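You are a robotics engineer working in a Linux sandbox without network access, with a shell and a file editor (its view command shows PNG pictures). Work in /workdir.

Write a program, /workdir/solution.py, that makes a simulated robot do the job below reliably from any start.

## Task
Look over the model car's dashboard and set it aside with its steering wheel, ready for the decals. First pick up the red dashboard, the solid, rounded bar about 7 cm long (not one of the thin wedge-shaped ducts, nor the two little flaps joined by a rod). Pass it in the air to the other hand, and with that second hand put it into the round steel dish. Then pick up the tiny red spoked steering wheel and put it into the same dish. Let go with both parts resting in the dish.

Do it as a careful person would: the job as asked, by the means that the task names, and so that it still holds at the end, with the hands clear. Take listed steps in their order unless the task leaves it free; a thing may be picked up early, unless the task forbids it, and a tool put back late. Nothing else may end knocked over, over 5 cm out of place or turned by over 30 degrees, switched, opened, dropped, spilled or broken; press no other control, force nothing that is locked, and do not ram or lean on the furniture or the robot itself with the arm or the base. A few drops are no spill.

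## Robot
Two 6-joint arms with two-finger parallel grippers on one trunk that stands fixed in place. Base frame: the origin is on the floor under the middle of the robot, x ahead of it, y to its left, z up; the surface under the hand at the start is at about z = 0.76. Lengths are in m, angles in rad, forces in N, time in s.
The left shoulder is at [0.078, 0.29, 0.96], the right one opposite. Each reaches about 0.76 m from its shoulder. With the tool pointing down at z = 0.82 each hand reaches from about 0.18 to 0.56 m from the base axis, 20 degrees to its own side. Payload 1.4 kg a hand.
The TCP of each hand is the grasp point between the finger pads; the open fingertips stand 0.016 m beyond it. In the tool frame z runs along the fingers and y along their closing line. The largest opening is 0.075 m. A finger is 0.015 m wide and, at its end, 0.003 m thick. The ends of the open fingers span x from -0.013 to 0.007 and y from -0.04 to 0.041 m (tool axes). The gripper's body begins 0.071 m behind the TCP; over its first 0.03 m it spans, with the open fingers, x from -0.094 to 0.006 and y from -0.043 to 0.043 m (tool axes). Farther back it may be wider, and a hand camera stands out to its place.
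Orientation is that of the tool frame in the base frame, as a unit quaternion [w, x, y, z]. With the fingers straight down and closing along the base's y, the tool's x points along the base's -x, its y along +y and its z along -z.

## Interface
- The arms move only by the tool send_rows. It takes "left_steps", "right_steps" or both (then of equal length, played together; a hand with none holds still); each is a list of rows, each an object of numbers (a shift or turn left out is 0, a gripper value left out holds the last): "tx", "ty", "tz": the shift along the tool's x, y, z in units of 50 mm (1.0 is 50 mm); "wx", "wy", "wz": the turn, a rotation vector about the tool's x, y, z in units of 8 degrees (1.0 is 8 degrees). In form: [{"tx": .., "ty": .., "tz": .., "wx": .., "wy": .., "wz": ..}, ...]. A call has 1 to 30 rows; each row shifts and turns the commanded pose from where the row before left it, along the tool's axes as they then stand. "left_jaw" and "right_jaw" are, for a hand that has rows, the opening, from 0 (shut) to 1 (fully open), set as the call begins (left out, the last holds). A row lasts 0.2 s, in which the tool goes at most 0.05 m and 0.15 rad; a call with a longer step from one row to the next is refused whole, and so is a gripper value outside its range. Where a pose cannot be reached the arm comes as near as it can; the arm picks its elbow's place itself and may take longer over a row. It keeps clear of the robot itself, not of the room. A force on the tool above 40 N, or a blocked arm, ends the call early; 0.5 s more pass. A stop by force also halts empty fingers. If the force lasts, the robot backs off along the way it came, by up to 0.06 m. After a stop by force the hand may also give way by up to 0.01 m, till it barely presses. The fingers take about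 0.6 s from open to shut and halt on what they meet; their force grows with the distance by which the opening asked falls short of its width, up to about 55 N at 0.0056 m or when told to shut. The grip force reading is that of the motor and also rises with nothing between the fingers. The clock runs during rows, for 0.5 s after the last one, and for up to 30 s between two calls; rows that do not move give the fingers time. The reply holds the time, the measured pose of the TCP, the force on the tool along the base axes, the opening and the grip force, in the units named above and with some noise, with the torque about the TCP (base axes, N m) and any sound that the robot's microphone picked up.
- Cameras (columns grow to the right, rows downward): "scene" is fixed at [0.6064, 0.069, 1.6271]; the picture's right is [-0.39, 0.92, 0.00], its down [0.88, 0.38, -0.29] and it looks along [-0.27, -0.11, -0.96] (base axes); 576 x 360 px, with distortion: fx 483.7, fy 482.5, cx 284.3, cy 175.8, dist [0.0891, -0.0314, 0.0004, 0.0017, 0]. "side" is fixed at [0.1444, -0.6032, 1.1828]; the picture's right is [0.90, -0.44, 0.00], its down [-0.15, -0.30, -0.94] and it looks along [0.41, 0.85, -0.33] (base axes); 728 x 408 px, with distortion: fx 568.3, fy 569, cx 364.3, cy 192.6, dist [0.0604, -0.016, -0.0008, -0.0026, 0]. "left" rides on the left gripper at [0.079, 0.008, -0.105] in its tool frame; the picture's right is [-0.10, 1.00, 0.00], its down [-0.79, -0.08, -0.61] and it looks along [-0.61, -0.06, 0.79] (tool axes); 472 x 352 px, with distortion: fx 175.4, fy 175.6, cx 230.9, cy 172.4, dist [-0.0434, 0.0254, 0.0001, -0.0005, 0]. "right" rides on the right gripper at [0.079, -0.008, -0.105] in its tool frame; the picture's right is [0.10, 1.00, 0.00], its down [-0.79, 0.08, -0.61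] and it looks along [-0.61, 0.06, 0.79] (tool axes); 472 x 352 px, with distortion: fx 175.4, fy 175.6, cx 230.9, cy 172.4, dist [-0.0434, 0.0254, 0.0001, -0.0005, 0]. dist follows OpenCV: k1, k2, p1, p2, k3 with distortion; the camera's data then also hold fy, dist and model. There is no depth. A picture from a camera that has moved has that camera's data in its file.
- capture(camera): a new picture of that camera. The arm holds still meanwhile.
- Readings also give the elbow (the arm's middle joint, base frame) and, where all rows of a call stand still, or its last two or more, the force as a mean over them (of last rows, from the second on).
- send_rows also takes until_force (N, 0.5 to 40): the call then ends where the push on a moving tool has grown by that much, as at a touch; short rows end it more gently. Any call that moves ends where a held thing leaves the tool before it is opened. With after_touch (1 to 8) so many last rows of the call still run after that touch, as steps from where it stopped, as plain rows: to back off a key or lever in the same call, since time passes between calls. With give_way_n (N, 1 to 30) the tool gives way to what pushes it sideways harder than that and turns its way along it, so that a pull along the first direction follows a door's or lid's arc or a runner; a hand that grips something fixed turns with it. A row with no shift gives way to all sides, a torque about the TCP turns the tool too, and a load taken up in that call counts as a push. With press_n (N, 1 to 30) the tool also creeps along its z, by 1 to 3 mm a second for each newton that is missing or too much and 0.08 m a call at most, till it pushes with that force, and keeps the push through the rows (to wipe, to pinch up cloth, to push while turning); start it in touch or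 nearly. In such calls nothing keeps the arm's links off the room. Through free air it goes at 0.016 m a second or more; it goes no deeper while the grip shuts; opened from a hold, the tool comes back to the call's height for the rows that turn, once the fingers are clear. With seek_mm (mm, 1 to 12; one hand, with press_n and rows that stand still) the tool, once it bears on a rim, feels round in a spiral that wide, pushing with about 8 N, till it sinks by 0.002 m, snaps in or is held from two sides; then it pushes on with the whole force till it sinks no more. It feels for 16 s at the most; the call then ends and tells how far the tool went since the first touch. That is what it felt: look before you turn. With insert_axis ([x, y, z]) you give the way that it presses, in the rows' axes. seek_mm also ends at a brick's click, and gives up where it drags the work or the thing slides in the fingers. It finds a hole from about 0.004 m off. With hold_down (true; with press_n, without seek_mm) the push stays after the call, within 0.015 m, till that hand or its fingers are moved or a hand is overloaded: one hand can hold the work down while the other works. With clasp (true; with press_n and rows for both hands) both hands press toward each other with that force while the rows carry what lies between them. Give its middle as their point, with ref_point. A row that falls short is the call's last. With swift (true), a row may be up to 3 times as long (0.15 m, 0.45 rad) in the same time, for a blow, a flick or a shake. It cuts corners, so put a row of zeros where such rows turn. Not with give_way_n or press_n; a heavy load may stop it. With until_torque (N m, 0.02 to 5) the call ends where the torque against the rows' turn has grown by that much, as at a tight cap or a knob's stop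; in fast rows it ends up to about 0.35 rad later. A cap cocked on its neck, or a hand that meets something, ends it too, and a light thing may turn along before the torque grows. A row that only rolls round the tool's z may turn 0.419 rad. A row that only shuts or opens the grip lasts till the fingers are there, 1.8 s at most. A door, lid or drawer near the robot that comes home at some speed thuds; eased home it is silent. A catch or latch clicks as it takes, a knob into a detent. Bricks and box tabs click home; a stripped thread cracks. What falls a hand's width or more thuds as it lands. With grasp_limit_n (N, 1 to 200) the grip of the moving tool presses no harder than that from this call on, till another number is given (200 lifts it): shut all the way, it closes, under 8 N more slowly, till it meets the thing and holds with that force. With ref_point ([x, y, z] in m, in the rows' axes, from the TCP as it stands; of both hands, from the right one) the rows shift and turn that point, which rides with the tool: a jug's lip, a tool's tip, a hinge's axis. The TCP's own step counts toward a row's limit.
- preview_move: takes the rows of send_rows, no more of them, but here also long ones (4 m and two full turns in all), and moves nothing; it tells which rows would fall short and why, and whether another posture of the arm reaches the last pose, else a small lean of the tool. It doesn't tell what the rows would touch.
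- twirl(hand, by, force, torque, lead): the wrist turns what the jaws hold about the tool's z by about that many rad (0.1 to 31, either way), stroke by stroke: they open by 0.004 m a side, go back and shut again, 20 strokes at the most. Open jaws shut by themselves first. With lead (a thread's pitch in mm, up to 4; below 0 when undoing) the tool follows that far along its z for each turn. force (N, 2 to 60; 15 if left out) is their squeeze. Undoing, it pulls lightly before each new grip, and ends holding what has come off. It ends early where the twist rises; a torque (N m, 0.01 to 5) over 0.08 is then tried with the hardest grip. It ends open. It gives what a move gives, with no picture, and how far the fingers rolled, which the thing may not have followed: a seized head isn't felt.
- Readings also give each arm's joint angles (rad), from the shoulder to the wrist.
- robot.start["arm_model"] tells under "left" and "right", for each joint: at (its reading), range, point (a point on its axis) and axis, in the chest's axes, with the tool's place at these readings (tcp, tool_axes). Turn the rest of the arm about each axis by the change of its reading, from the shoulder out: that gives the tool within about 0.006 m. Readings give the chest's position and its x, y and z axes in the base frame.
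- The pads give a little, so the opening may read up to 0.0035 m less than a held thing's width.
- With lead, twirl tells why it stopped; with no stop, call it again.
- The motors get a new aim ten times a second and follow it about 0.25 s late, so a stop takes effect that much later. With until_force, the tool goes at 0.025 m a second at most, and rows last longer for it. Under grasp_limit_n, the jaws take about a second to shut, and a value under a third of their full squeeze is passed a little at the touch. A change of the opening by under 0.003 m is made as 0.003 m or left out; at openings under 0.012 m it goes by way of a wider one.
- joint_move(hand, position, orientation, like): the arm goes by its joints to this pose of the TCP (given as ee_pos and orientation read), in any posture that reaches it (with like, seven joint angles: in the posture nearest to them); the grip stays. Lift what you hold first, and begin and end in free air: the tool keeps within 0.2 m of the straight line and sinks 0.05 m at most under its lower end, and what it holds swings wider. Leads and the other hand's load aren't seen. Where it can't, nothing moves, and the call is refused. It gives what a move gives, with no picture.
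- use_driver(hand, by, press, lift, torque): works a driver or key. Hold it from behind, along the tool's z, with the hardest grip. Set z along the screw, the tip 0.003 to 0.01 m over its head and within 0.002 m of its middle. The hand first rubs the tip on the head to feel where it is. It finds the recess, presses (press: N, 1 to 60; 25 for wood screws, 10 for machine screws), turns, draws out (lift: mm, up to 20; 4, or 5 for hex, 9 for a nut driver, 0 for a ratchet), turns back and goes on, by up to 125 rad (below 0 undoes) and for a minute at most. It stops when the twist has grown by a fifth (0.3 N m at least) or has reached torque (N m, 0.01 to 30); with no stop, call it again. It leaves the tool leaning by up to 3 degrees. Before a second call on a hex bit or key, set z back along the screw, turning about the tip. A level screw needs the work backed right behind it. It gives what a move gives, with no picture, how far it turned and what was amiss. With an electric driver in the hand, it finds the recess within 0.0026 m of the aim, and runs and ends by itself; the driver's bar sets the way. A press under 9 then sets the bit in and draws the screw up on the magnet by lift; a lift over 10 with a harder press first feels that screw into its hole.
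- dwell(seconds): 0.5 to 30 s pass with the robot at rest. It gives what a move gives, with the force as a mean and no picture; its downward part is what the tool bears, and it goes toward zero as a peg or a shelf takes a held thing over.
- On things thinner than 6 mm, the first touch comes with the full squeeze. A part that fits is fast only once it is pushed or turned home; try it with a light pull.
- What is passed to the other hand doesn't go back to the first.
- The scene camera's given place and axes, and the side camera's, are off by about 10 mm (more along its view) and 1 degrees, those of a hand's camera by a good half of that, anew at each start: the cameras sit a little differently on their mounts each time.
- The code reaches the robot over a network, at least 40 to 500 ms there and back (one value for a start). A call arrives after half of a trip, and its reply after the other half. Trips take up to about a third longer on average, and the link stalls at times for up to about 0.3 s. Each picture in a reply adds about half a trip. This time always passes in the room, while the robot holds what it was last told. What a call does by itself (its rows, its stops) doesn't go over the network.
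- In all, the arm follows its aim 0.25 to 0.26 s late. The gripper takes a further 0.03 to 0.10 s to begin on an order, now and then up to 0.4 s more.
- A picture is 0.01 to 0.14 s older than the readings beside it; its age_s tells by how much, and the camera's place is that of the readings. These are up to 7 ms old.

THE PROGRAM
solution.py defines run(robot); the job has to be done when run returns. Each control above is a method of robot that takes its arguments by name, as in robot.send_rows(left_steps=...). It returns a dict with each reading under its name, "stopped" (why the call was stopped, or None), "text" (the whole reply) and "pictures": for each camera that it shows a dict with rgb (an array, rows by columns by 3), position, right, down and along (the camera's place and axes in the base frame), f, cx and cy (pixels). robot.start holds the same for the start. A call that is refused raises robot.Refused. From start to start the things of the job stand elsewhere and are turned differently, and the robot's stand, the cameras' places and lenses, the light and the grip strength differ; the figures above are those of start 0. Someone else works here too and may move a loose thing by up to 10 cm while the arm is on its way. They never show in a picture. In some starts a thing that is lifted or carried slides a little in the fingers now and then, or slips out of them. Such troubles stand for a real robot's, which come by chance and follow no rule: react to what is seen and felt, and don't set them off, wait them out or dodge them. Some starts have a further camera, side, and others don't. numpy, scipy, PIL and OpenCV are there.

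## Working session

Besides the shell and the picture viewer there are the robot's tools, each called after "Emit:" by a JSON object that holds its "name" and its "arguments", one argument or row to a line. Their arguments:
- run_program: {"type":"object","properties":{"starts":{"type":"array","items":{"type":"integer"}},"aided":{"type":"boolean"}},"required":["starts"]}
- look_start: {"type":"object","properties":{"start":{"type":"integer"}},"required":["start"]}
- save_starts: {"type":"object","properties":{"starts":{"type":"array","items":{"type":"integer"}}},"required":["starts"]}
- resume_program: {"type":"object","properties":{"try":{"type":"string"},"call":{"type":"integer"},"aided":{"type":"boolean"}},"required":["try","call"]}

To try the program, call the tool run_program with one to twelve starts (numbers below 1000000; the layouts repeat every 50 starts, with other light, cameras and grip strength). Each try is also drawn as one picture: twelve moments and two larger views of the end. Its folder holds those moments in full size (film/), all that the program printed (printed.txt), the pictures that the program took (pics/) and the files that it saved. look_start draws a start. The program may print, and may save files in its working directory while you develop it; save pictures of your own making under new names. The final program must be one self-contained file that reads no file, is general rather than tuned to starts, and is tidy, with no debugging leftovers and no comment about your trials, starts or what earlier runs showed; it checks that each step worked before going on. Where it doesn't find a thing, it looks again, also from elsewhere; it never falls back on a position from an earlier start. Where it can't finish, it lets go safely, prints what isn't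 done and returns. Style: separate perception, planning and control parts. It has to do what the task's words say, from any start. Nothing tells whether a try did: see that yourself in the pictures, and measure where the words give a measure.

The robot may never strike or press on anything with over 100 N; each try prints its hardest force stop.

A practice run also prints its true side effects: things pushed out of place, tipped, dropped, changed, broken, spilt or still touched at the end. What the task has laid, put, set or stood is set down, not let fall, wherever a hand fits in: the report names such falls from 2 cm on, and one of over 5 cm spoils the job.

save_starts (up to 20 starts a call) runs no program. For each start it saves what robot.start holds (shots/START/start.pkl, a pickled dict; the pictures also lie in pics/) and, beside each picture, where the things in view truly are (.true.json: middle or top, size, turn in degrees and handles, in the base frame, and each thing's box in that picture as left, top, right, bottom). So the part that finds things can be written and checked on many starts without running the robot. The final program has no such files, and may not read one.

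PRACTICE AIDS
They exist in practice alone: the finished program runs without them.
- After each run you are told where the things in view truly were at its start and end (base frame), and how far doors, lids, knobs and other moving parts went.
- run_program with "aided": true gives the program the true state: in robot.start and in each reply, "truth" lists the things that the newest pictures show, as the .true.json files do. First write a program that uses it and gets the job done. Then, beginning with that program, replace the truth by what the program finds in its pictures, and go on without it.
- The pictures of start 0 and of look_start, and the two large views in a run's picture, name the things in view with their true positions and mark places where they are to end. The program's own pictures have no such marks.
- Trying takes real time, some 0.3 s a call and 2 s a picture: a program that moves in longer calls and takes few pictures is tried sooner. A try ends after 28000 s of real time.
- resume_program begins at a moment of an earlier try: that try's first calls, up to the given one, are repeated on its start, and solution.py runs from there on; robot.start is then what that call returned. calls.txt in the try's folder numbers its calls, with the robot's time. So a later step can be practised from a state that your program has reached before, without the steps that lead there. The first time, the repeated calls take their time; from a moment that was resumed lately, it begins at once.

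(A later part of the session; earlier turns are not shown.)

```bash
cd /workdir && sed -n 1,520p src/2_perception.py
```

```text
# --------------------------------------------------------------------------------------------
# Perception
# --------------------------------------------------------------------------------------------

def redness(rgb):
    """About 0 on grey and on warm light, and 0.3 to 1 on the red plastic."""
    logs = np.log(rgb.astype(np.float32) + 20)
    bright = logs.sum(2) >= np.percentile(logs.sum(2), 60)
    logs -= np.median(logs[bright] - logs[bright].mean(1, keepdims=True), 0)
    return logs[..., 0] - logs[..., 1] - np.maximum(logs[..., 1] - logs[..., 2], 0)


def sample(image, pixels, outside=0.0):
    return ndimage.map_coordinates(image, [pixels[..., 1], pixels[..., 0]], output=np.float32,
                                   order=1, cval=outside)


def grow(mask, cells):
    size = 2 * int(round(cells)) + 1
    return cv2.dilate(mask.astype(np.uint8), cv2.getStructuringElement(cv2.MORPH_ELLIPSE, (size, size))) > 0


class View:
    """A picture with its camera's lens and pose."""

    def __init__(self, picture):
        rgb = np.asarray(picture["rgb"])
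        axes = np.column_stack([picture[name] for name in ("right", "down", "along")])
        self.pose = pose_of(Rotation.from_matrix(axes).as_matrix(), picture["position"])
        self.focal = np.array([picture["f"], picture.get("fy", picture["f"])])
        self.middle = np.array([picture["cx"], picture["cy"]])
        self.field = 1.25 * norm(self.middle / self.focal)
        self.distortion = picture.get("dist", np.zeros(5))
        self.red = redness(rgb)
        self.light = cv2.GaussianBlur(rgb[..., 1].astype(np.float32), (0, 0), 0.6)
        self.tone = np.log(self.light + 20)
        self.detail = self.tone - cv2.GaussianBlur(self.tone, (0, 0), 3)
        self.hidden = np.zeros(self.red.shape, bool)

    def lens(self, points):
        """Pixels of points given in the camera's frame; those out of view land beyond the border."""
        k1, k2, p1, p2, k3 = self.distortion
        depth = np.maximum(points[..., 2], norm(points[..., :2], axis=-1) / self.field + 1e-9)
        x, y = points[..., 0] / depth, points[..., 1] / depth
        r2 = x * x + y * y
        radial = 1 + r2 * (k1 + r2 * (k2 + r2 * k3))
        bent = np.stack([x * radial + 2 * p1 * x * y + p2 * (r2 + 2 * x * x),
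                         y * radial + 2 * p2 * x * y + p1 * (r2 + 2 * y * y)], -1)
        return bent * self.focal + self.middle

    def project(self, points):
        return self.lens(apply(inv(self.pose), points))

    def mask_of(self, solids):
        """Silhouette of convex solids whose corners are given in the camera's frame."""
        mask = np.zeros(self.red.shape, np.uint8)
        for corners in solids:
            cv2.fillConvexPoly(mask, cv2.convexHull(np.round(self.lens(corners)).astype(np.int32)), 1)
        return mask > 0

    def hide(self, points):
        """Mark what a convex solid hides."""
        self.hidden |= self.mask_of([apply(inv(self.pose), points)])

    def ride_on(self, tool, mount, opening):
        """Place a hand camera by its calibrated mount and mark what its own gripper hides."""
        body = grid([-0.094, 0.008], [-0.055, 0.055], [-0.058, -0.110]).reshape(-1, 3)
        self.pose = tool @ mount
        self.hidden = self.mask_of(apply(inv(mount), [*finger_solids(opening), body]))
        self.hidden[-25:] = True
        return self


class Chart:
    """A view redrawn on a level plane around a point, so that things can be measured on it."""

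    def __init__(self, view, centre, z, radius, step):
        offsets = np.arange(-radius, radius, step)
        points = grid(centre[0] + offsets, centre[1] + offsets, [z])[:, :, 0]
        pixels = view.project(points)
        rays = view.pose[:3, 3] - points
        resolved = norm(rays, axis=-1) ** 2 < COARSEST_PIXEL * view.focal[0] * rays[..., 2]
        self.points, self.xy, self.step = points, points[..., :2], step
        self.seen = resolved & (sample(view.hidden, pixels, outside=1.0) < 0.5)
        self.red = sample(view.red, pixels) * self.seen
        self.light = sample(view.light, pixels)

    def smooth(self, image, size):
        return cv2.GaussianBlur(image.astype(np.float32), (0, 0), size / self.step)

    def ring(self, inner, outer):
        """Kernel that averages over a ring, and the bearing of each of its cells."""
        reach = int(np.ceil(outer / self.step))
        x, y = np.mgrid[-reach:reach + 1, -reach:reach + 1] * self.step
        kernel = (np.hypot(x, y) >= inner) & (np.hypot(x, y) <= outer)
        return kernel / kernel.sum(), np.arctan2(y, x)

    def ring_mean(self, image, inner, outer):
        return cv2.filter2D(image.astype(np.float32), -1, self.ring(inner, outer)[0],
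                            borderType=cv2.BORDER_CONSTANT)

    def slopes(self):
        """Relative change of brightness per mm, along x and y."""
        usable = ~grow(~self.seen, 0.004 / self.step)
        return np.array(np.gradient(np.log(self.smooth(self.light, 0.0008) + 20))) * usable * 0.001 / self.step

    def clutter(self):
        """Points on the outlines of whatever lies on the table; soft shadows have none."""
        return self.xy[(norm(self.slopes(), axis=0) > 0.05) | (self.red > 0.3)]


@dataclass
class Outline:
    """Points on a dark model's outline in one view; `place` maps parameters to the model's pose in the camera."""
    view: View
    place: callable
    points: np.ndarray
    normals: np.ndarray
    faintest, plainest = 0.06, 0.7
    reaches = 5, 4, 3, 2, 2, 2

    def pixels(self, parameters):
        return self.view.lens(apply(self.place(parameters), self.points))

    def step(self, image, pixels, span):
        return sample(image, pixels + span * self.normals) - sample(image, pixels - span * self.normals)

    def rise(self, pixels, span):
        """How much brighter the picture is outside the outline than inside."""
        return self.step(self.view.tone, pixels, span)

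    def contrast(self, candidates):
        """How plainly the picture shows the outline, for each set of parameters."""
        return np.clip(self.rise(self.pixels(candidates), 2), -self.plainest, self.plainest).sum(1)

    def edges(self, parameters, reach):
        """The strongest edge across the outline near each point, and whether there is one."""
        steps = np.arange(-reach, reach + 0.01, 0.25)
        lines = self.pixels(parameters) + steps[:, None, None] * self.normals
        rise = ndimage.gaussian_filter1d(self.rise(lines, 0.75), 1.5, axis=0, mode="nearest")
        best = rise.argmax(0)
        return lines[best, np.arange(len(best))], (rise.max(0) > self.faintest) & (best > 0) & (best < len(steps) - 1)


class FineOutline(Outline):
    """The outline of a thing that is only a few pixels across."""
    reaches = 2, 2, 1.5, 1.5


class ShinyOutline(Outline):
    """The outline of bright metal: a sharp step in brightness either way, unlike a shadow's."""
    faintest, plainest = 0.04, 0.15
    reaches = 3, 3, 2, 2, 2

    def rise(self, pixels, span):
        return np.abs(self.step(self.view.detail, pixels, span))


def fit_outlines(outlines_at, start, spread):
    """Fit parameters, expected within `spread` of zero, so that outlines lie on the pictures' edges.

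    Returns them with the share of outline points that found their edge.
    """
    parameters, spread = np.array(start, float), np.array(spread)
    for reach in outlines_at(parameters)[0].reaches:
        outlines = outlines_at(parameters)
        edges, found = zip(*(outline.edges(parameters, reach) for outline in outlines))
        found = np.concatenate(found)
        if found.sum() < 12:
            return parameters, 0.0

        def gaps(values):
            return np.concatenate([((outline.pixels(values) - edge) * outline.normals).sum(1)
                                   for outline, edge in zip(outlines, edges)])

        for _ in range(4):
            gap = gaps(parameters)
            slope = np.column_stack([(gaps(parameters + 1e-5 * d) - gap) / 1e-5 for d in np.eye(len(spread))])
            weight = found / (1 + (4 * gap / reach) ** 2) / 0.4 ** 2
            parameters = parameters - np.linalg.solve(slope.T * weight @ slope + np.diag(spread ** -2),
                                                      slope.T @ (weight * gap) + parameters / spread ** 2)
    return parameters, np.mean(found & (np.abs(gaps(parameters)) < 0.4 * reach))


def search_outlines(outlines_at, candidates, spread, ranks):
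    """Fit outlines from a few sets of parameters, chosen by their rank in contrast."""
    contrast = sum(outline.contrast(candidates) for outline in outlines_at(0 * candidates[0]))
    return [fit_outlines(outlines_at, candidates[i], spread) for i in np.argsort(-contrast)[ranks]]


def ring_normals(pixels):
    """Outward normals of a closed round outline."""
    normals = unit((np.roll(pixels, 1, 0) - np.roll(pixels, -1, 0))[:, ::-1] * (1, -1))
    return normals * np.sign(np.sum(normals * (pixels - pixels.mean(0))))


def finger_solids(opening):
    """Both fingers as convex pieces."""
    sections = finger_sections(opening)
    return np.concatenate([sections[:, :-1], sections[:, 1:]], 2).reshape(-1, 8, 3)


def finger_outline(view, place, parameters, opening):
    """The visible outline of a pair of fingers, without their roots."""
    solids = finger_solids(opening)
    in_camera = apply(place(parameters), solids)
    points, normals = [np.zeros((0, 3))], [np.zeros((0, 2))]
    for corners, pixels in zip(solids, view.lens(in_camera)):
        hull = cv2.convexHull(pixels.astype(np.float32), returnPoints=False).ravel()
        for a, b in zip(hull, np.roll(hull, -1)):
            count = int(round(norm(pixels[b] - pixels[a]) / 2.5))
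            normal = unit((pixels[b] - pixels[a])[::-1] * (1, -1))
            points.append(corners[a] + np.outer((np.arange(count) + 0.5) / max(count, 1), corners[b] - corners[a]))
            normals.append(np.tile(normal * np.sign(normal @ (pixels[a] - pixels.mean(0))), (count, 1)))
    points, normals = np.vstack(points), np.vstack(normals)
    beyond = view.lens(apply(place(parameters), points)) + 2 * normals
    covered = view.mask_of(in_camera) | grow(view.hidden, 3) | grow(view.red > 0.25, 2)
    keep = (sample(covered, beyond, outside=1.0) < 0.2) & (points[:, 2] > -0.034) & (points[:, 0] > -0.031)
    return Outline(view, place, points[keep], normals[keep])


def fit_fingers(outlines_at, search, spread):
    """Search shifts of up to `search` and a few turns for the fingers; a far-fetched fit must be plainly better."""
    offsets = np.arange(-search, search + 1e-6, 0.003)
    shifts, turns = grid(*[offsets] * 3, [0], [0], [0]).reshape(-1, 6), 1.2 * np.diag(spread)[3:]
    fits = [fit for turned in (0, *turns, *-turns)
            for fit in search_outlines(outlines_at, shifts + turned, spread, ranks=[0, 10])]
    parameters, quality = max(fits, key=lambda fit: fit[1] - 0.02 * np.sum((fit[0] / spread) ** 2))
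    return nudge(parameters), quality


def calibrate_mount(mount, shots):
    """Correct a hand camera's pose on its tool from (view, opening) shots of its own fingers."""
    def place(parameters):
        return inv(mount @ nudge(parameters))

    correction, quality = fit_fingers(
        lambda parameters: [finger_outline(view, place, parameters, opening) for view, opening in shots],
        search=0.018, spread=[0.006] * 3 + [0.5 * DEG] * 3)
    return mount @ correction, quality


def locate_other_hand(view, tool, opening, other_view, other_tool, other_opening):
    """Where the other tool truly is as reckoned from this one, each camera seeing the other's fingers."""
    def other_in_camera(parameters):
        return inv(view.pose) @ other_tool @ nudge(parameters)

    def this_in_other_camera(parameters):
        return inv(other_view.pose) @ other_tool @ inv(other_tool @ nudge(parameters)) @ tool

    correction, quality = fit_fingers(
        lambda parameters: [finger_outline(view, other_in_camera, parameters, other_opening),
                            finger_outline(other_view, this_in_other_camera, parameters, opening)],
        search=0.030, spread=[0.015] * 3 + [5 * DEG] * 3)
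    plausible = norm(correction[:3, 3]) < 0.05 and norm(rotation_vector(correction)) < 18 * DEG
    return other_tool @ correction if quality > 0.5 and plausible else None


class RedPart:
    """A red patch on a chart, measured along its long axis, which points to the thinner end."""

    def __init__(self, points, step, up=-DOWN):
        axis = np.linalg.eigh(np.cov(points.T))[1][:, 1]
        along = (points - points.mean(0)) @ axis
        self.axis = axis if along.max() > -along.min() else -axis
        self.across = self.axis[::-1] * (-1, 1)
        self.centre = points.mean(0) + axis * (along.max() + along.min()) / 2
        self.length = np.ptp(along) + step
        self.area = len(points) * step ** 2
        self.points, self.step, self.up = points, step, up

    def section(self, offset):
        """Middle and width of the stretch that a fingertip covers at this offset from the centre."""
        local = (self.points - self.centre) @ np.column_stack([self.axis, self.across])
        away = np.abs(local[:, 0] - offset)
        low, high = np.percentile(local[away <= away.min() + 0.005, 1], [1, 99])
        return self.centre + offset * self.axis + (low + high) / 2 * self.across, high - low + self.step

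    def dashboard_misfit(self):
        """Around 1 for the dashboard's size and taper, far more for other shapes."""
        counts = np.histogram(self.points @ self.axis, len(DASHBOARD_WIDTHS))[0]
        widths = counts * self.step ** 2 / (self.length / len(counts))
        filled = self.area / (cv2.contourArea(cv2.convexHull(self.points.astype(np.float32))) + 1e-9)
        return (((self.length - DASHBOARD_LENGTH - 0.001) / 0.004) ** 2
                + np.mean(((widths - DASHBOARD_WIDTHS - 0.001) / 0.0025) ** 2) + (max(0, 0.8 - filled) / 0.06) ** 2)


def nearest(parts, expected, limit):
    """The part nearest to where it is expected, or None if there is none within the limit."""
    parts = sorted(parts, key=lambda part: norm(part.centre - expected.centre))
    return parts[0] if parts and norm(parts[0].centre - expected.centre) < limit else None


def red_parts(chart):
    """The red patches on a chart, including stretches that are pale with glare."""
    threshold = np.clip(0.45 * ndimage.maximum_filter(chart.red, int(0.007 / chart.step)), 0.09, 0.22)
    mask = ~grow(~grow(chart.red > threshold, 0.001 / chart.step), 0.001 / chart.step)
    labels, _ = ndimage.label(ndimage.binary_fill_holes(mask))
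    parts = []
    for label, window in enumerate(ndimage.find_objects(labels), 1):
        cells = labels[window] == label
        if cells.sum() * chart.step ** 2 > 40e-6 and chart.red[window][cells].max() > 0.25:
            parts.append(RedPart(chart.xy[window][cells], chart.step))
    return parts


def find_dashboards(view, centre, radius, step, lenient=False):
    """Red parts shaped like the dashboard, the likeliest first."""
    parts = sorted(red_parts(Chart(view, centre, centre[2] + 0.005, radius, step)), key=RedPart.dashboard_misfit)
    return [part for part in parts if part.dashboard_misfit() < (12 if lenient else 6.5)]


def wheel_axis(view, hub):
    """The wheel's axis, from the ellipse of its rim. It lies flat, so this shows how the hand truly leans."""
    edge = circle(WHEEL_RADIUS, 60)

    def place(parameters):
        return inv(view.pose) @ shift(*hub) @ nudge(parameters)

    def outlines_at(parameters):
        return [FineOutline(view, place, edge, ring_normals(view.lens(apply(place(parameters), edge))))]

    parameters, quality = fit_outlines(outlines_at, np.zeros(6), [0.02] * 3 + [4 * DEG] * 3)
    return nudge(parameters)[:3, 2] if quality > 0.9 else -DOWN


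def find_wheels(view, centre, radius, step, rim_height, lenient=False):
    """Lone, round, openwork red spots of the steering wheel's size, the likeliest first."""
    chart = Chart(view, centre, centre[2] + rim_height, radius, step)
    inside, around = (0, WHEEL_RADIUS + 0.0005), (WHEEL_RADIUS + 0.003, WHEEL_RADIUS + 0.006)
    red = chart.ring_mean(np.minimum(chart.red, 0.5), *inside) - chart.ring_mean(np.minimum(chart.red, 0.5), *around)
    rings = np.array([0.6, 0.9, 1.3, 1.6])[:, None, None] * circle(WHEEL_RADIUS, 32)
    offsets = np.linspace(-0.004, 0.004, 17)
    spoilt = 35 if lenient else 10  # per cent of the rim
    found = []
    for x, y in chart.xy[(red > 0.04) & (red == ndimage.maximum_filter(red, int(0.02 / step)))]:
        points = grid(x + offsets, y + offsets, [centre[2] + rim_height]).reshape(-1, 1, 1, 3) + rings
        tones = sample(view.tone, view.project(points))
        best = np.sort(tones[:, 2] - tones[:, 1])[:, :20].sum(1).argmax()
        spokes, rim, ground, _ = tones[best]
        faint, typical, plain = np.maximum(np.percentile(ground - rim, [spoilt, 50, 75]), 0)
        roundness = faint / (plain + 0.04)
        openness = np.percentile(spokes - rim, 85) / (typical + 0.02)
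        lone = np.percentile(sample(view.red, view.project(points[best, 3])), 100 - 0.8 * spoilt) < 0.15
        if lone and roundness > 0.25 and openness > -0.6:
            wheel = points[best, :2].reshape(-1, 3)
            found.append((roundness + min(openness, 0), RedPart(wheel[:, :2], step, wheel_axis(view, wheel.mean(0)))))
    return [wheel for _, wheel in sorted(found, key=lambda entry: -entry[0])]


@dataclass
class Dish:
    """The steel dish, by the middle of its rim."""
    rim: np.ndarray

    @property
    def centre(self):
        return self.rim[:2]

    @property
    def foot(self):
        return self.rim - (0, 0, DISH_HEIGHT)

    @property
    def edge(self):
        return self.rim + circle(DISH_RADIUS, 36)


def fit_dish(view, rim, slack=0.018):
    """Fit the dish's rim near a point, allowing for a tilt of the camera; also give the share of it that shows."""
    covered = grow(view.hidden | (view.red > 0.3), 2)
    edge = circle(DISH_RADIUS, 90)
    sight = unit(rim - view.pose[:3, 3])
    level = unit(np.cross(sight, DOWN))
    freedoms = block_diag([level, np.cross(level, sight), sight], [level, np.cross(level, DOWN)])

    def place(parameters):
        return inv(view.pose) @ shift(*rim) @ nudge(parameters @ freedoms)

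    def outlines_at(parameters):
        pixels = view.lens(apply(place(parameters), edge))
        keep = sample(covered, pixels, outside=1.0) < 0.5
        return [ShinyOutline(view, place, edge[keep], ring_normals(pixels)[keep])]

    offsets = np.linspace(-slack, slack, 2 * int(slack / 0.0025) + 1)
    candidates = grid(offsets, offsets, np.linspace(-1.2, 1.2, 5) * slack, np.linspace(-9, 9, 5) * DEG, [0])
    fits = search_outlines(outlines_at, candidates.reshape(-1, 5), [0.02, 0.02, 0.008] + [4 * DEG] * 2,
                           ranks=[0, 2, 5, 10, 20, 40])
    parameters, quality = max(fits, key=lambda fit: fit[1])
    return Dish(rim + (parameters @ freedoms)[:3]), quality * min(len(outlines_at(parameters)[0].points) / 55, 1)


def find_dishes(view, centre, radius, step):
    """Round, dark-walled things of the dish's size, the likeliest first."""
    chart = Chart(view, centre, centre[2] + DISH_HEIGHT, radius, step)
    usable = ~grow(~chart.seen | (chart.red > 0.3), 0.004 / step)
    slopes = chart.slopes() * usable
    slopes *= norm(slopes, axis=0) / (norm(slopes, axis=0) ** 2 + 0.02 ** 2)
    band = DISH_RADIUS - 0.002, DISH_RADIUS + 0.002
    kernel, bearing = chart.ring(*band)
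    outward = sum(cv2.filter2D(slope.astype(np.float32), -1, kernel * wave(bearing), borderType=cv2.BORDER_CONSTANT)
                  for slope, wave in zip(slopes, (np.cos, np.sin)))
    outward /= np.maximum(chart.ring_mean(usable, *band), 0.5)
    peaks = (outward > 0.45) & (outward == ndimage.maximum_filter(outward, int(0.06 / step)))
    rims = [np.append(xy, centre[2] + DISH_HEIGHT) for xy in chart.xy[peaks]]
    ratings = outward[peaks] * [fit_dish(view, rim)[1] for rim in rims]
    return [Dish(rims[i]) for i in np.argsort(-ratings) if ratings[i] > 0.45]


def locate_dish(view, dish):
    """The dish as seen from close by, also if it has been moved a little. None if it is not there."""
    fits = [fit_dish(view, dish.rim, slack=0.006)]
    if fits[0][1] < 0.85:
        guesses = [dish] + find_dishes(view, dish.foot, 0.17, 0.001)
        fits += [fit_dish(view, guess.rim) for guess in guesses if norm(guess.centre - dish.centre) < 0.14]
    fits = [fit for fit in fits if fit[1] > 0.62 and abs(fit[0].rim[2] - DISH_HEIGHT - TABLE_Z) < 0.033]
    return max(fits, key=lambda fit: fit[1] - 2 * norm(fit[0].rim - dish.rim))[0] if fits else None


@dataclass
class Contents:
    """What lies in the dish: its red points, reckoned from the dish's middle, and which parts they are."""
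    points: np.ndarray
    dashboard: bool = False
    wheel: bool = False


def shows_wheel(view, chart, region):
    """Whether a region of a chart has a small red spot, the hub, with a thin dark red ring around it."""
    red = np.minimum(chart.red, 0.7)
    spots = chart.ring_mean(red - ndimage.grey_opening(red, footprint=chart.ring(0, 0.0045)[0] > 0), 0, 0.003)
    hubs = chart.points[region & (spots > 0.13)][:, None]
    inner, rim, outer = (sample(view.red - view.tone, view.project(hubs + circle(scale * WHEEL_RADIUS, 32)))
                         for scale in (0.6, 0.9, 1.25))
    return np.any(np.mean((rim > outer) & (rim - (inner + outer) / 2 > 0.055), axis=1) > 0.52)


def survey_dish(view, dish):
    """A red strip right across the dish is the dashboard; the wheel is looked for beside it."""
    chart = Chart(view, dish.centre, dish.rim[2] - 0.008, DISH_RADIUS + 0.01, 0.0005)
    offsets = chart.xy - dish.centre
    inside = norm(offsets, axis=-1) < DISH_RADIUS
    threshold = np.clip(0.6 * np.percentile(chart.red[inside], 95), 0.18, 0.38)  # steel mirrors red faintly
    points = offsets[inside & (chart.red > threshold)]

    shifts = np.linspace(-0.012, 0.012, 13)
    strips = nudge(grid(shifts, shifts, [-0.008], [0], [0], np.arange(0, 180, 4) * DEG).reshape(-1, 6))
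    strip = grid(np.linspace(-0.03, 0.03, 21), [-0.002, 0, 0.002], [0]).reshape(-1, 3)
    reds = sample(view.red, view.project(dish.rim + apply(strips, strip)))
    best = np.minimum(reds, 2 * threshold).mean(1).argmax()
    dashboard = np.mean(reds[best] > 0.15) > 0.7
    floor = norm(offsets, axis=-1) < DISH_FLOOR_RADIUS
    if dashboard:
        points = np.vstack([points, apply(strips[best], strip)[:, :2]])
        floor &= np.abs((offsets - strips[best, :2, 3]) @ strips[best, :2, 1]) > 0.009
    return Contents(points, dashboard, shows_wheel(view, chart, floor))


def wheels_beside(view, dish):
    """Steering wheels that lie on the table close to the dish, in its shadow or partly under its rim."""
    view.hide(dish.edge)
    wheels = find_wheels(view, dish.foot, BESIDE_DISH + 0.02, 0.0005, WHEEL_RIM_HEIGHTS[0], lenient=True)
    return [wheel for wheel in wheels if norm(wheel.centre - dish.centre) < BESIDE_DISH]


@dataclass
class Surroundings:
    """The dish, the table's height, and outline points of the other things near a part."""
    dish: Dish
    table: float
    clutter: np.ndarray


def clutter_around(view, part, table):
    """Outline points of the other things near a part."""
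    points = Chart(view, part.centre, table + 0.003, 0.08, 0.001).clutter()
    return points[cKDTree(part.points).query(points)[0] > 0.005]


def measure_held_bar(tool, views):
    """The held dashboard's pose in the tool's frame and its width where the second hand is to take it.

    Its free end is the space beside the fingers that both views show as red. None if that is unclear.
    """
    step = 0.001
    space = grid(np.arange(0.008, 0.070, step), np.arange(-0.022, 0.022, step), np.arange(-0.035, 0.055, step))
    red = np.array([sample(view.red, view.project(apply(tool, space))) for view in views])
    labels, _ = ndimage.label((red.min(0) > 0.08) & (red.max(0) > 0.2))  # one face may be pale with glare
    at_fingers = np.bincount(labels[:10].ravel(), minlength=2)[1:]
    if at_fingers.max() < 40:
        return None
    points = space[labels == at_fingers.argmax() + 1]
    spine = np.array([points[points[:, 0] == x].mean(0) for x in np.unique(points[:, 0])])
    axis = np.linalg.eigh(np.cov(np.vstack([spine, [(0, 0, PINCH_Z)] * 4]).T))[1][:, 2]
    axis *= np.sign(axis[0])
    under = unit(np.cross(axis, (0, 1, 0)))
    frame = pose_of(np.column_stack([axis, np.cross(under, axis), under]), (0, 0, PINCH_Z))
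    local = apply(inv(frame), points)
    away = np.abs(local[:, 0] - HANDOVER_SPACING)
    low, high = np.percentile(local[away <= away.min() + 0.005], [1, 99], axis=0)
    centre = np.append(local[:, 0].max() - DASHBOARD_LENGTH / 2, (low + high)[1:] / 2)
    plausible = np.all(np.abs(centre) < (0.02, 0.008, 0.01)) and np.all((high - low)[1:] < (0.026, 0.02))
    return (frame @ shift(*centre), high[1] - low[1] + step) if plausible else None
```

```bash
cd /workdir && cat src/3_planning.py
```

```text
# --------------------------------------------------------------------------------------------
# Planning
# --------------------------------------------------------------------------------------------

class Arm:
    """An arm's kinematics, for many poses at once."""

    def __init__(self, readings, side):
        model = {name: np.array(value) for name, value in readings["arm_model"][side].items()}
        chest = pose_of(np.transpose(readings["chest axes"]), readings["chest position"])
        self.moving = moving = np.ptp(model["range"], axis=1) > 0
        self.home, self.limits = model["at"][moving], model["range"][moving] + (DEG, -DEG)
        self.points = apply(chest, model["point"][moving])
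        self.axes = unit(model["axis"][moving] @ chest[:3, :3].T)
        self.tool = chest @ pose_of(Rotation.from_matrix(model["tool_axes"].T).as_matrix(), model["tcp"])
        upper_arm, forearm = unit(np.diff(self.points[1:4], axis=0))
        self.limits[2, 0] = self.home[2] - np.arccos(upper_arm @ forearm) + 20 * DEG

    def distance(self, thing):
        return norm(thing.centre - self.points[0, :2])

    def forward(self, angles):
        """Tool poses for rows of joint angles, and their Jacobians."""
        chain, axes, points = np.eye(4)[None], [], []
        for axis, point, angle in zip(self.axes, self.points, (angles - self.home).T):
            chain = chain @ pose_of(Rotation.from_rotvec(np.outer(angle, axis)).as_matrix(), point) @ shift(*-point)
            axes.append(chain[:, :3, :3] @ axis)
            points.append(chain[:, :3, :3] @ point + chain[:, :3, 3])
        poses = chain @ self.tool
        jacobians = np.concatenate([np.cross(axes, poses[:, :3, 3] - points), axes], 2)
        return poses, jacobians.transpose(1, 2, 0)

    def solve(self, poses, seed=None):
        """Joint angles nearest to tool poses, and the least angle left to a limit (below 0: out of reach).

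        From given seed angles the position is kept, and the orientation gives way if it must.
        """
        angles = np.tile(self.home, (len(poses), 1)) if seed is None else seed
        weights = np.repeat([1, 0.1 if seed is None else 0.02], 3)
        for _ in range(22):
            reached, jacobians = self.forward(angles)
            error = weights * np.hstack([(poses - reached)[:, :3, 3], rotation_vector(poses @ inv(reached))])
            slopes = jacobians.transpose(0, 2, 1) * weights
            for _ in range(2):  # the second time without the joints that are held by a limit
                normal = slopes @ slopes.transpose(0, 2, 1) + 2e-5 * np.eye(6)
                change = np.linalg.solve(normal, slopes @ error[..., None])[..., 0]
                slopes *= np.where(change > 0, angles < self.limits[:, 1], angles > self.limits[:, 0])[..., None]
            angles = np.clip(angles + np.clip(change, -0.3, 0.3), *self.limits.T)
        margin = np.minimum(angles - self.limits[:, 0], self.limits[:, 1] - angles).min(1)
        return angles, np.where(norm(error, axis=1) < 5e-4, margin, -1)

    def strain(self, poses):
        """A cost that grows as a joint nears its limit."""
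        margin = self.solve(poses)[1]
        return np.where(margin > 2 * DEG, (np.maximum(22 * DEG - margin, 0) / (6 * DEG)) ** 2, np.inf)

    def path(self, first, goal):
        """Joint angles from the given ones to a pose along a straight line, easing in and out."""
        options, margins = self.solve(np.array([goal, goal]), np.array([first, self.home]))
        last = options[np.argmax(margins >= 0)]
        start, end = self.forward(np.array([first, last]))[0][:, :3, 3]
        if norm(end - goal[:3, 3]) > 0.02:
            raise Setback("a pose is out of reach")
        size = max(norm(end - start) / 0.022, norm(last - first) / 0.085)
        share = (1 - np.cos(np.linspace(0, np.pi, int(size + 2 * size ** 0.5) + 3)))[:, None] / 2
        angles = first + share * (last - first)
        poses = self.forward(angles)[0]
        poses[:, :3, 3] = start + share * (end - start)
        return self.solve(poses, angles)[0]


@dataclass
class Load:
    """A held part as a box in the tool's frame. Its x runs along the part, its z toward the underside."""
    pose: np.ndarray
    size: tuple

    def corners(self, margin):
        return apply(self.pose, grid(*[(-1, 1)] * 3).reshape(-1, 3) * (np.array(self.size) / 2 + margin))

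    def points(self):
        """Points along the box's edges, drawn in toward its ends as the parts are."""
        points = grid(np.linspace(-1, 1, 9), [-1, 1], [-1, 1]).reshape(-1, 3)
        points[:, 1:] *= 1 - 0.6 * points[:, :1] ** 4
        return apply(self.pose, points * self.size / 2)


@dataclass
class Grasp:
    """A tool pose with the open fingertips on the table, either side of a part."""
    pose: np.ndarray
    opening: float
    load: Load
    cost: float
    spot: np.ndarray
    offset: float
    run_up: np.ndarray

    def station(self, level):
        """The poses on the way down: high over the part, low and clear of the dish, and on the table."""
        return shift(*((0, 0, OVER_PART[0]), self.run_up + (0, 0, OVER_PART[1]), (0, 0, 0))[level]) @ self.pose

    def moved_to(self, part, table):
        """The same grasp on the part as it is now seen."""
        spot = np.append(part.section(self.offset)[0], table)
        return replace(self, pose=shift(*(spot - self.spot)) @ self.pose, spot=spot)


def cheapest(costs, further_costs, batch=250):
    """Index and total of the cheapest option; `further_costs` is only asked about those that may still win."""
    best, lowest = None, np.inf
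    for indices in np.array_split(np.argsort(costs), len(costs) // batch + 1):
        if costs[indices[0]] >= lowest:
            break
        totals = costs[indices] + further_costs(indices)
        if totals.min() < lowest:
            best, lowest = indices[totals.argmin()], totals.min()
    return best, lowest


def leanings(headings, rolls, pitches):
    """Tool orientations with the fingers down: x along a heading, rolled about x, then pitched about y."""
    angles = grid(headings, rolls, pitches).reshape(-1, 3)
    return pose_of(Rotation.from_euler("ZXY", angles + (0, np.pi, 0)).as_matrix()), angles.T


def turning_cost(poses, present):
    """A small cost that keeps a plan from flipping between equally good orientations."""
    return np.minimum(norm(rotation_vector(poses @ inv(present)), axis=1) / (15 * DEG), 1.0)


def reach_cost(arm, poses):
    return np.maximum(arm.strain(poses), arm.strain(shift(z=OVER_PART[0]) @ poses))


def rim_overlap(poses, opening, around):
    """How far the open fingers would reach past the dish's rim, with a margin."""
    points = apply(poses, fingertip_points(opening))
    overlaps = DISH_RADIUS + 0.005 - norm(points[..., :2] - around.dish.centre, axis=-1)
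    return np.max(overlaps, axis=1, where=points[..., 2] < around.table + DISH_HEIGHT + 0.003, initial=0)


def plan_run_up(pose, opening, around):
    """The shortest level shift, forward or back, that lets the fingers come down clear of the dish."""
    shifts = np.outer(sorted(range(-15, 16), key=abs), 0.004 * unit(pose[:3, 0] * (1, 1, 0)))
    return shifts[rim_overlap(np.array([shift(*offset) @ pose for offset in shifts]), opening, around).argmin()]


def best_grasp(arm, present, poses, pitches, costs, spot, end, offset, size, around):
    """Stand each orientation on the table around a spot, and take the cheapest that is clear and in reach."""
    opening = size[1] + 2 * FINGER_GAP
    pinches = np.outer(np.clip(-0.012 * pitches, -0.002, 0.0035), (1, 0, 0)) + (0, 0, PINCH_Z)  # near the lower corner
    poses[:, :3, 3] = spot - np.einsum("nij,nj->ni", poses[:, :3, :3], pinches)
    poses[:, 2, 3] += spot[2] - apply(poses, fingertip_points(opening))[..., 2].min(1)
    costs = np.where(apply(poses, BODY_POINTS)[..., 2].min(1) > spot[2] + 0.028, costs, np.inf)
    costs += (rim_overlap(poses, opening, around) / 0.008) ** 2
    tree = cKDTree(around.clutter)

    def further_costs(indices):
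        points = apply(poses[indices], fingertip_points(opening))
        gaps = np.where(points[..., 2] < spot[2] + 0.024, tree.query(points[..., :2])[0], np.inf).min(1)
        return (np.maximum(0.007 - gaps, 0) / 0.003) ** 2 + reach_cost(arm, poses[indices])

    best, cost = cheapest(costs + turning_cost(poses, present), further_costs)
    if best is None:
        return None
    load = Load(shift(*pinches[best]) @ turn(y=-pitches[best]) @ shift(x=-end * offset), size)
    return Grasp(poses[best], opening, load, cost, spot, offset, plan_run_up(poses[best], opening, around))


def plan_dashboard_grasp(arm, present, part, around):
    """Grasp the dashboard across its width, leaving one end free. None if it is out of reach."""
    grasps = []
    for end, offset in HOLDS:
        middle, width = part.section(offset)
        heading = np.arctan2(*(end * part.axis)[::-1])
        poses, (headings, rolls, pitches) = leanings(heading + np.arange(-24, 25, 8) * DEG, np.arange(-32, 33, 4) * DEG,
                                                     PITCHES)
        costs = ((headings - heading) / (10 * DEG)) ** 2 + (rolls / (7 * DEG)) ** 2 + (pitches / (20 * DEG)) ** 2
        grasps.append(best_grasp(arm, present, poses, pitches, costs, np.append(middle, around.table), end, offset,
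                                 (DASHBOARD_LENGTH, width, DASHBOARD_THICKNESS), around))
    return min(filter(None, grasps), key=lambda grasp: grasp.cost, default=None)


def plan_wheel_grasp(arm, present, part, around):
    """Grasp the steering wheel across its rim with both fingertips equally low. None if it is out of reach."""
    poses, (_, rolls, pitches) = leanings(HEADINGS, np.arange(-7.5, 8, 1.5) * DEG, PITCHES)
    costs = (poses[:, :3, 1] @ part.up / (1.5 * DEG)) ** 2 + (rolls / (6 * DEG)) ** 2 + (pitches / (10 * DEG)) ** 2
    return best_grasp(arm, present, poses, pitches, costs, np.append(part.centre, around.table), 1, 0.0,
                      (2 * WHEEL_RADIUS, 2 * WHEEL_RADIUS, 0.003), around)


def plan_taking(load, side):
    """The second tool's pose in the first one's frame, and its hold on the bar.

    It faces the first along the bar, a quarter turn round. Where the first hand's fingers lean over the
    free end it keeps farther out, and if need be goes in askew; the bar then lines up with its pads.
    """
    axis, centre = load.pose[:3, 0], load.pose[:3, 3]
    spacing = HANDOVER_SPACING + max(-axis[2] * TAKING_OPENING / 2, 0.012 * axis[2])
    along = min((spacing - centre[0]) / axis[0], load.size[0] / 2 - 0.007)
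    spare = np.clip((centre[0] + along * axis[0] + 0.002 - HANDOVER_SPACING) / (TAKING_OPENING / 2), 0, 1)
    askew = min(np.arcsin(axis[2]) + np.arcsin(spare), 0)
    depth = TIP_Z - 0.002 - load.size[1] / 2
    across = turn(x=-side * np.pi / 2) @ turn(z=np.pi) @ shift(z=-depth)
    return load.pose @ shift(x=along) @ turn(y=askew) @ across, Load(inv(shift(x=along) @ across), load.size)


def plan_handover(giver, taker, load):
    """The first tool's pose for the handover, and the side from which the second comes.

    The bar is held level over the table, and each tool leans toward its own shoulder.
    """
    places = grid([0.41, 0.44], [-0.04, 0.0, 0.04], [TABLE_Z + HANDOVER_HEIGHT]).reshape(-1, 3)
    bars, (_, rolls, _) = leanings(HEADINGS, np.array([-55, -45, -35, 35, 45, 55]) * DEG, [0])
    toward_giver = bars[:, 1, 2] * np.sign(taker.points[0, 1]) > 0.3
    bars, rolls = bars[toward_giver], np.tile(rolls[toward_giver], len(places))
    giving = np.concatenate([shift(*place) @ bars for place in places]) @ inv(load.pose)
    taking = giving @ np.where(rolls[:, None, None] > 0, plan_taking(load, 1)[0], plan_taking(load, -1)[0])
    margins = np.min([giver.solve(giving)[1], giver.solve(giving @ shift(z=-STANDOFFS[1]))[1] + 5 * DEG,
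                      taker.solve(taking)[1], taker.solve(taking @ shift(z=-STANDOFFS[0]))[1]], 0)
    best = np.argmax(margins - 0.3 * np.abs(np.abs(rolls) - 45 * DEG))
    if margins[best] < 0:
        raise Setback("no pose for the handover is in reach")
    return giving[best], np.sign(rolls[best])


def dish_surface(dish, contents, points):
    """Height of the table, the dish or what lies in it, under each point."""
    floor = dish.rim[2] - DISH_DEPTH
    heights = np.interp(norm(points[..., :2] - dish.centre, axis=-1),
                        [DISH_FLOOR_RADIUS, DISH_RADIUS, DISH_RADIUS + 0.005, DISH_RADIUS + 0.008],
                        [floor, dish.rim[2], dish.rim[2], floor])
    covered = cKDTree(dish.centre + contents.points).query(points[..., :2], distance_upper_bound=0.002)[0] < 1
    return np.where(covered, dish.rim[2] + 0.003, heights)


def free_spots(contents):
    """The middle of an empty dish, else the roomiest spot on either side of what lies in it."""
    if len(contents.points) == 0:
        return [np.zeros(2)]
    offsets = np.arange(-DISH_FLOOR_RADIUS, DISH_FLOOR_RADIUS, 0.001)
    spots = grid(offsets, offsets).reshape(-1, 2)
    room = np.minimum(cKDTree(contents.points).query(spots)[0], DISH_FLOOR_RADIUS + 0.003 - norm(spots, axis=1))
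    first = spots[room.argmax()]
    return [first, spots[np.where(norm(spots - first, axis=1) > 0.032, room, -1).argmax()]]


def slant(poses, dish):
    """How far from straight down the hand camera looks into the dish."""
    return np.arccos(unit(dish.rim - apply(poses, [CAMERA_PLACE])[:, 0]) @ DOWN)


def plan_release(arm, present, load, opening, dish, contents):
    """The tool pose that brings a held part low in the dish, right way up, in plain view and with room to open."""
    turned, (_, rolls, pitches) = leanings(HEADINGS, ROLLS, PITCHES)
    outline = np.vstack([load.points(), fingertip_points(opening)[::3]])
    underside = (turned @ load.pose)[:, 2, 2]
    poses, costs = [], []
    for spot in free_spots(contents):
        options = turned.copy()
        options[:, :3, 3] = dish.rim + np.append(spot, -DISH_DEPTH) - (turned @ load.pose)[:, :3, 3]
        points = apply(options, outline)
        height = (dish_surface(dish, contents, points) - points[..., 2]).max(1)
        options[:, 2, 3] += height
        cost = ((height / 0.005) ** 2 + (rolls / (40 * DEG)) ** 2 + (pitches / (40 * DEG)) ** 2 + 3 * underside
                + (np.maximum(slant(options, dish) - 50 * DEG, 0) / (7 * DEG)) ** 2)
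        poses.append(options)
        costs.append(np.where(apply(options, BODY_POINTS)[..., 2].min(1) > dish.rim[2] + 0.012, cost, np.inf))
    poses = np.concatenate(poses)
    best, cost = cheapest(np.concatenate(costs) + turning_cost(poses, present), lambda i: reach_cost(arm, poses[i]))
    return (None if best is None else poses[best]), cost


def release_cost(arm, load, dish):
    return plan_release(arm, arm.tool, load, 0.015, dish, Contents(NO_POINTS))[1]


def relay_cost(giver, taker, part, dish):
    """How awkward it is for one arm to pick the dashboard up and the other to lay it in the dish."""
    grasp = plan_dashboard_grasp(giver, giver.tool, part, Surroundings(dish, TABLE_Z, NO_POINTS))
    side = np.sign(giver.points[0, 1])
    return grasp.cost + release_cost(taker, plan_taking(grasp.load, side)[1], dish) if grasp else np.inf


def wheel_cost(arm, part, dish):
    """How awkward it is for an arm to pick the steering wheel up and lay it in the dish."""
    grasp = plan_wheel_grasp(arm, arm.tool, part, Surroundings(dish, TABLE_Z, NO_POINTS))
    return grasp.cost + release_cost(arm, grasp.load, dish) if grasp else np.inf


def plan_inspection(arm, present, dish, elsewhere):
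    """A tool pose from which the hand camera looks steeply into the dish, if asked from elsewhere than now."""
    poses = shift(*dish.rim) @ leanings(HEADINGS, ROLLS, PITCHES)[0] @ shift(z=-0.08)
    swing = norm(rotation_vector(poses @ inv(present)), axis=1)
    costs = (slant(poses, dish) / (15 * DEG)) ** 2 + swing / (60 * DEG)
    if elsewhere:
        costs += 100 * (norm(apply(poses, [CAMERA_PLACE])[:, 0] - apply(present, CAMERA_PLACE), axis=1) < 0.08)
    best, _ = cheapest(costs, lambda i: arm.strain(poses[i]))
    return None if best is None else poses[best]
```

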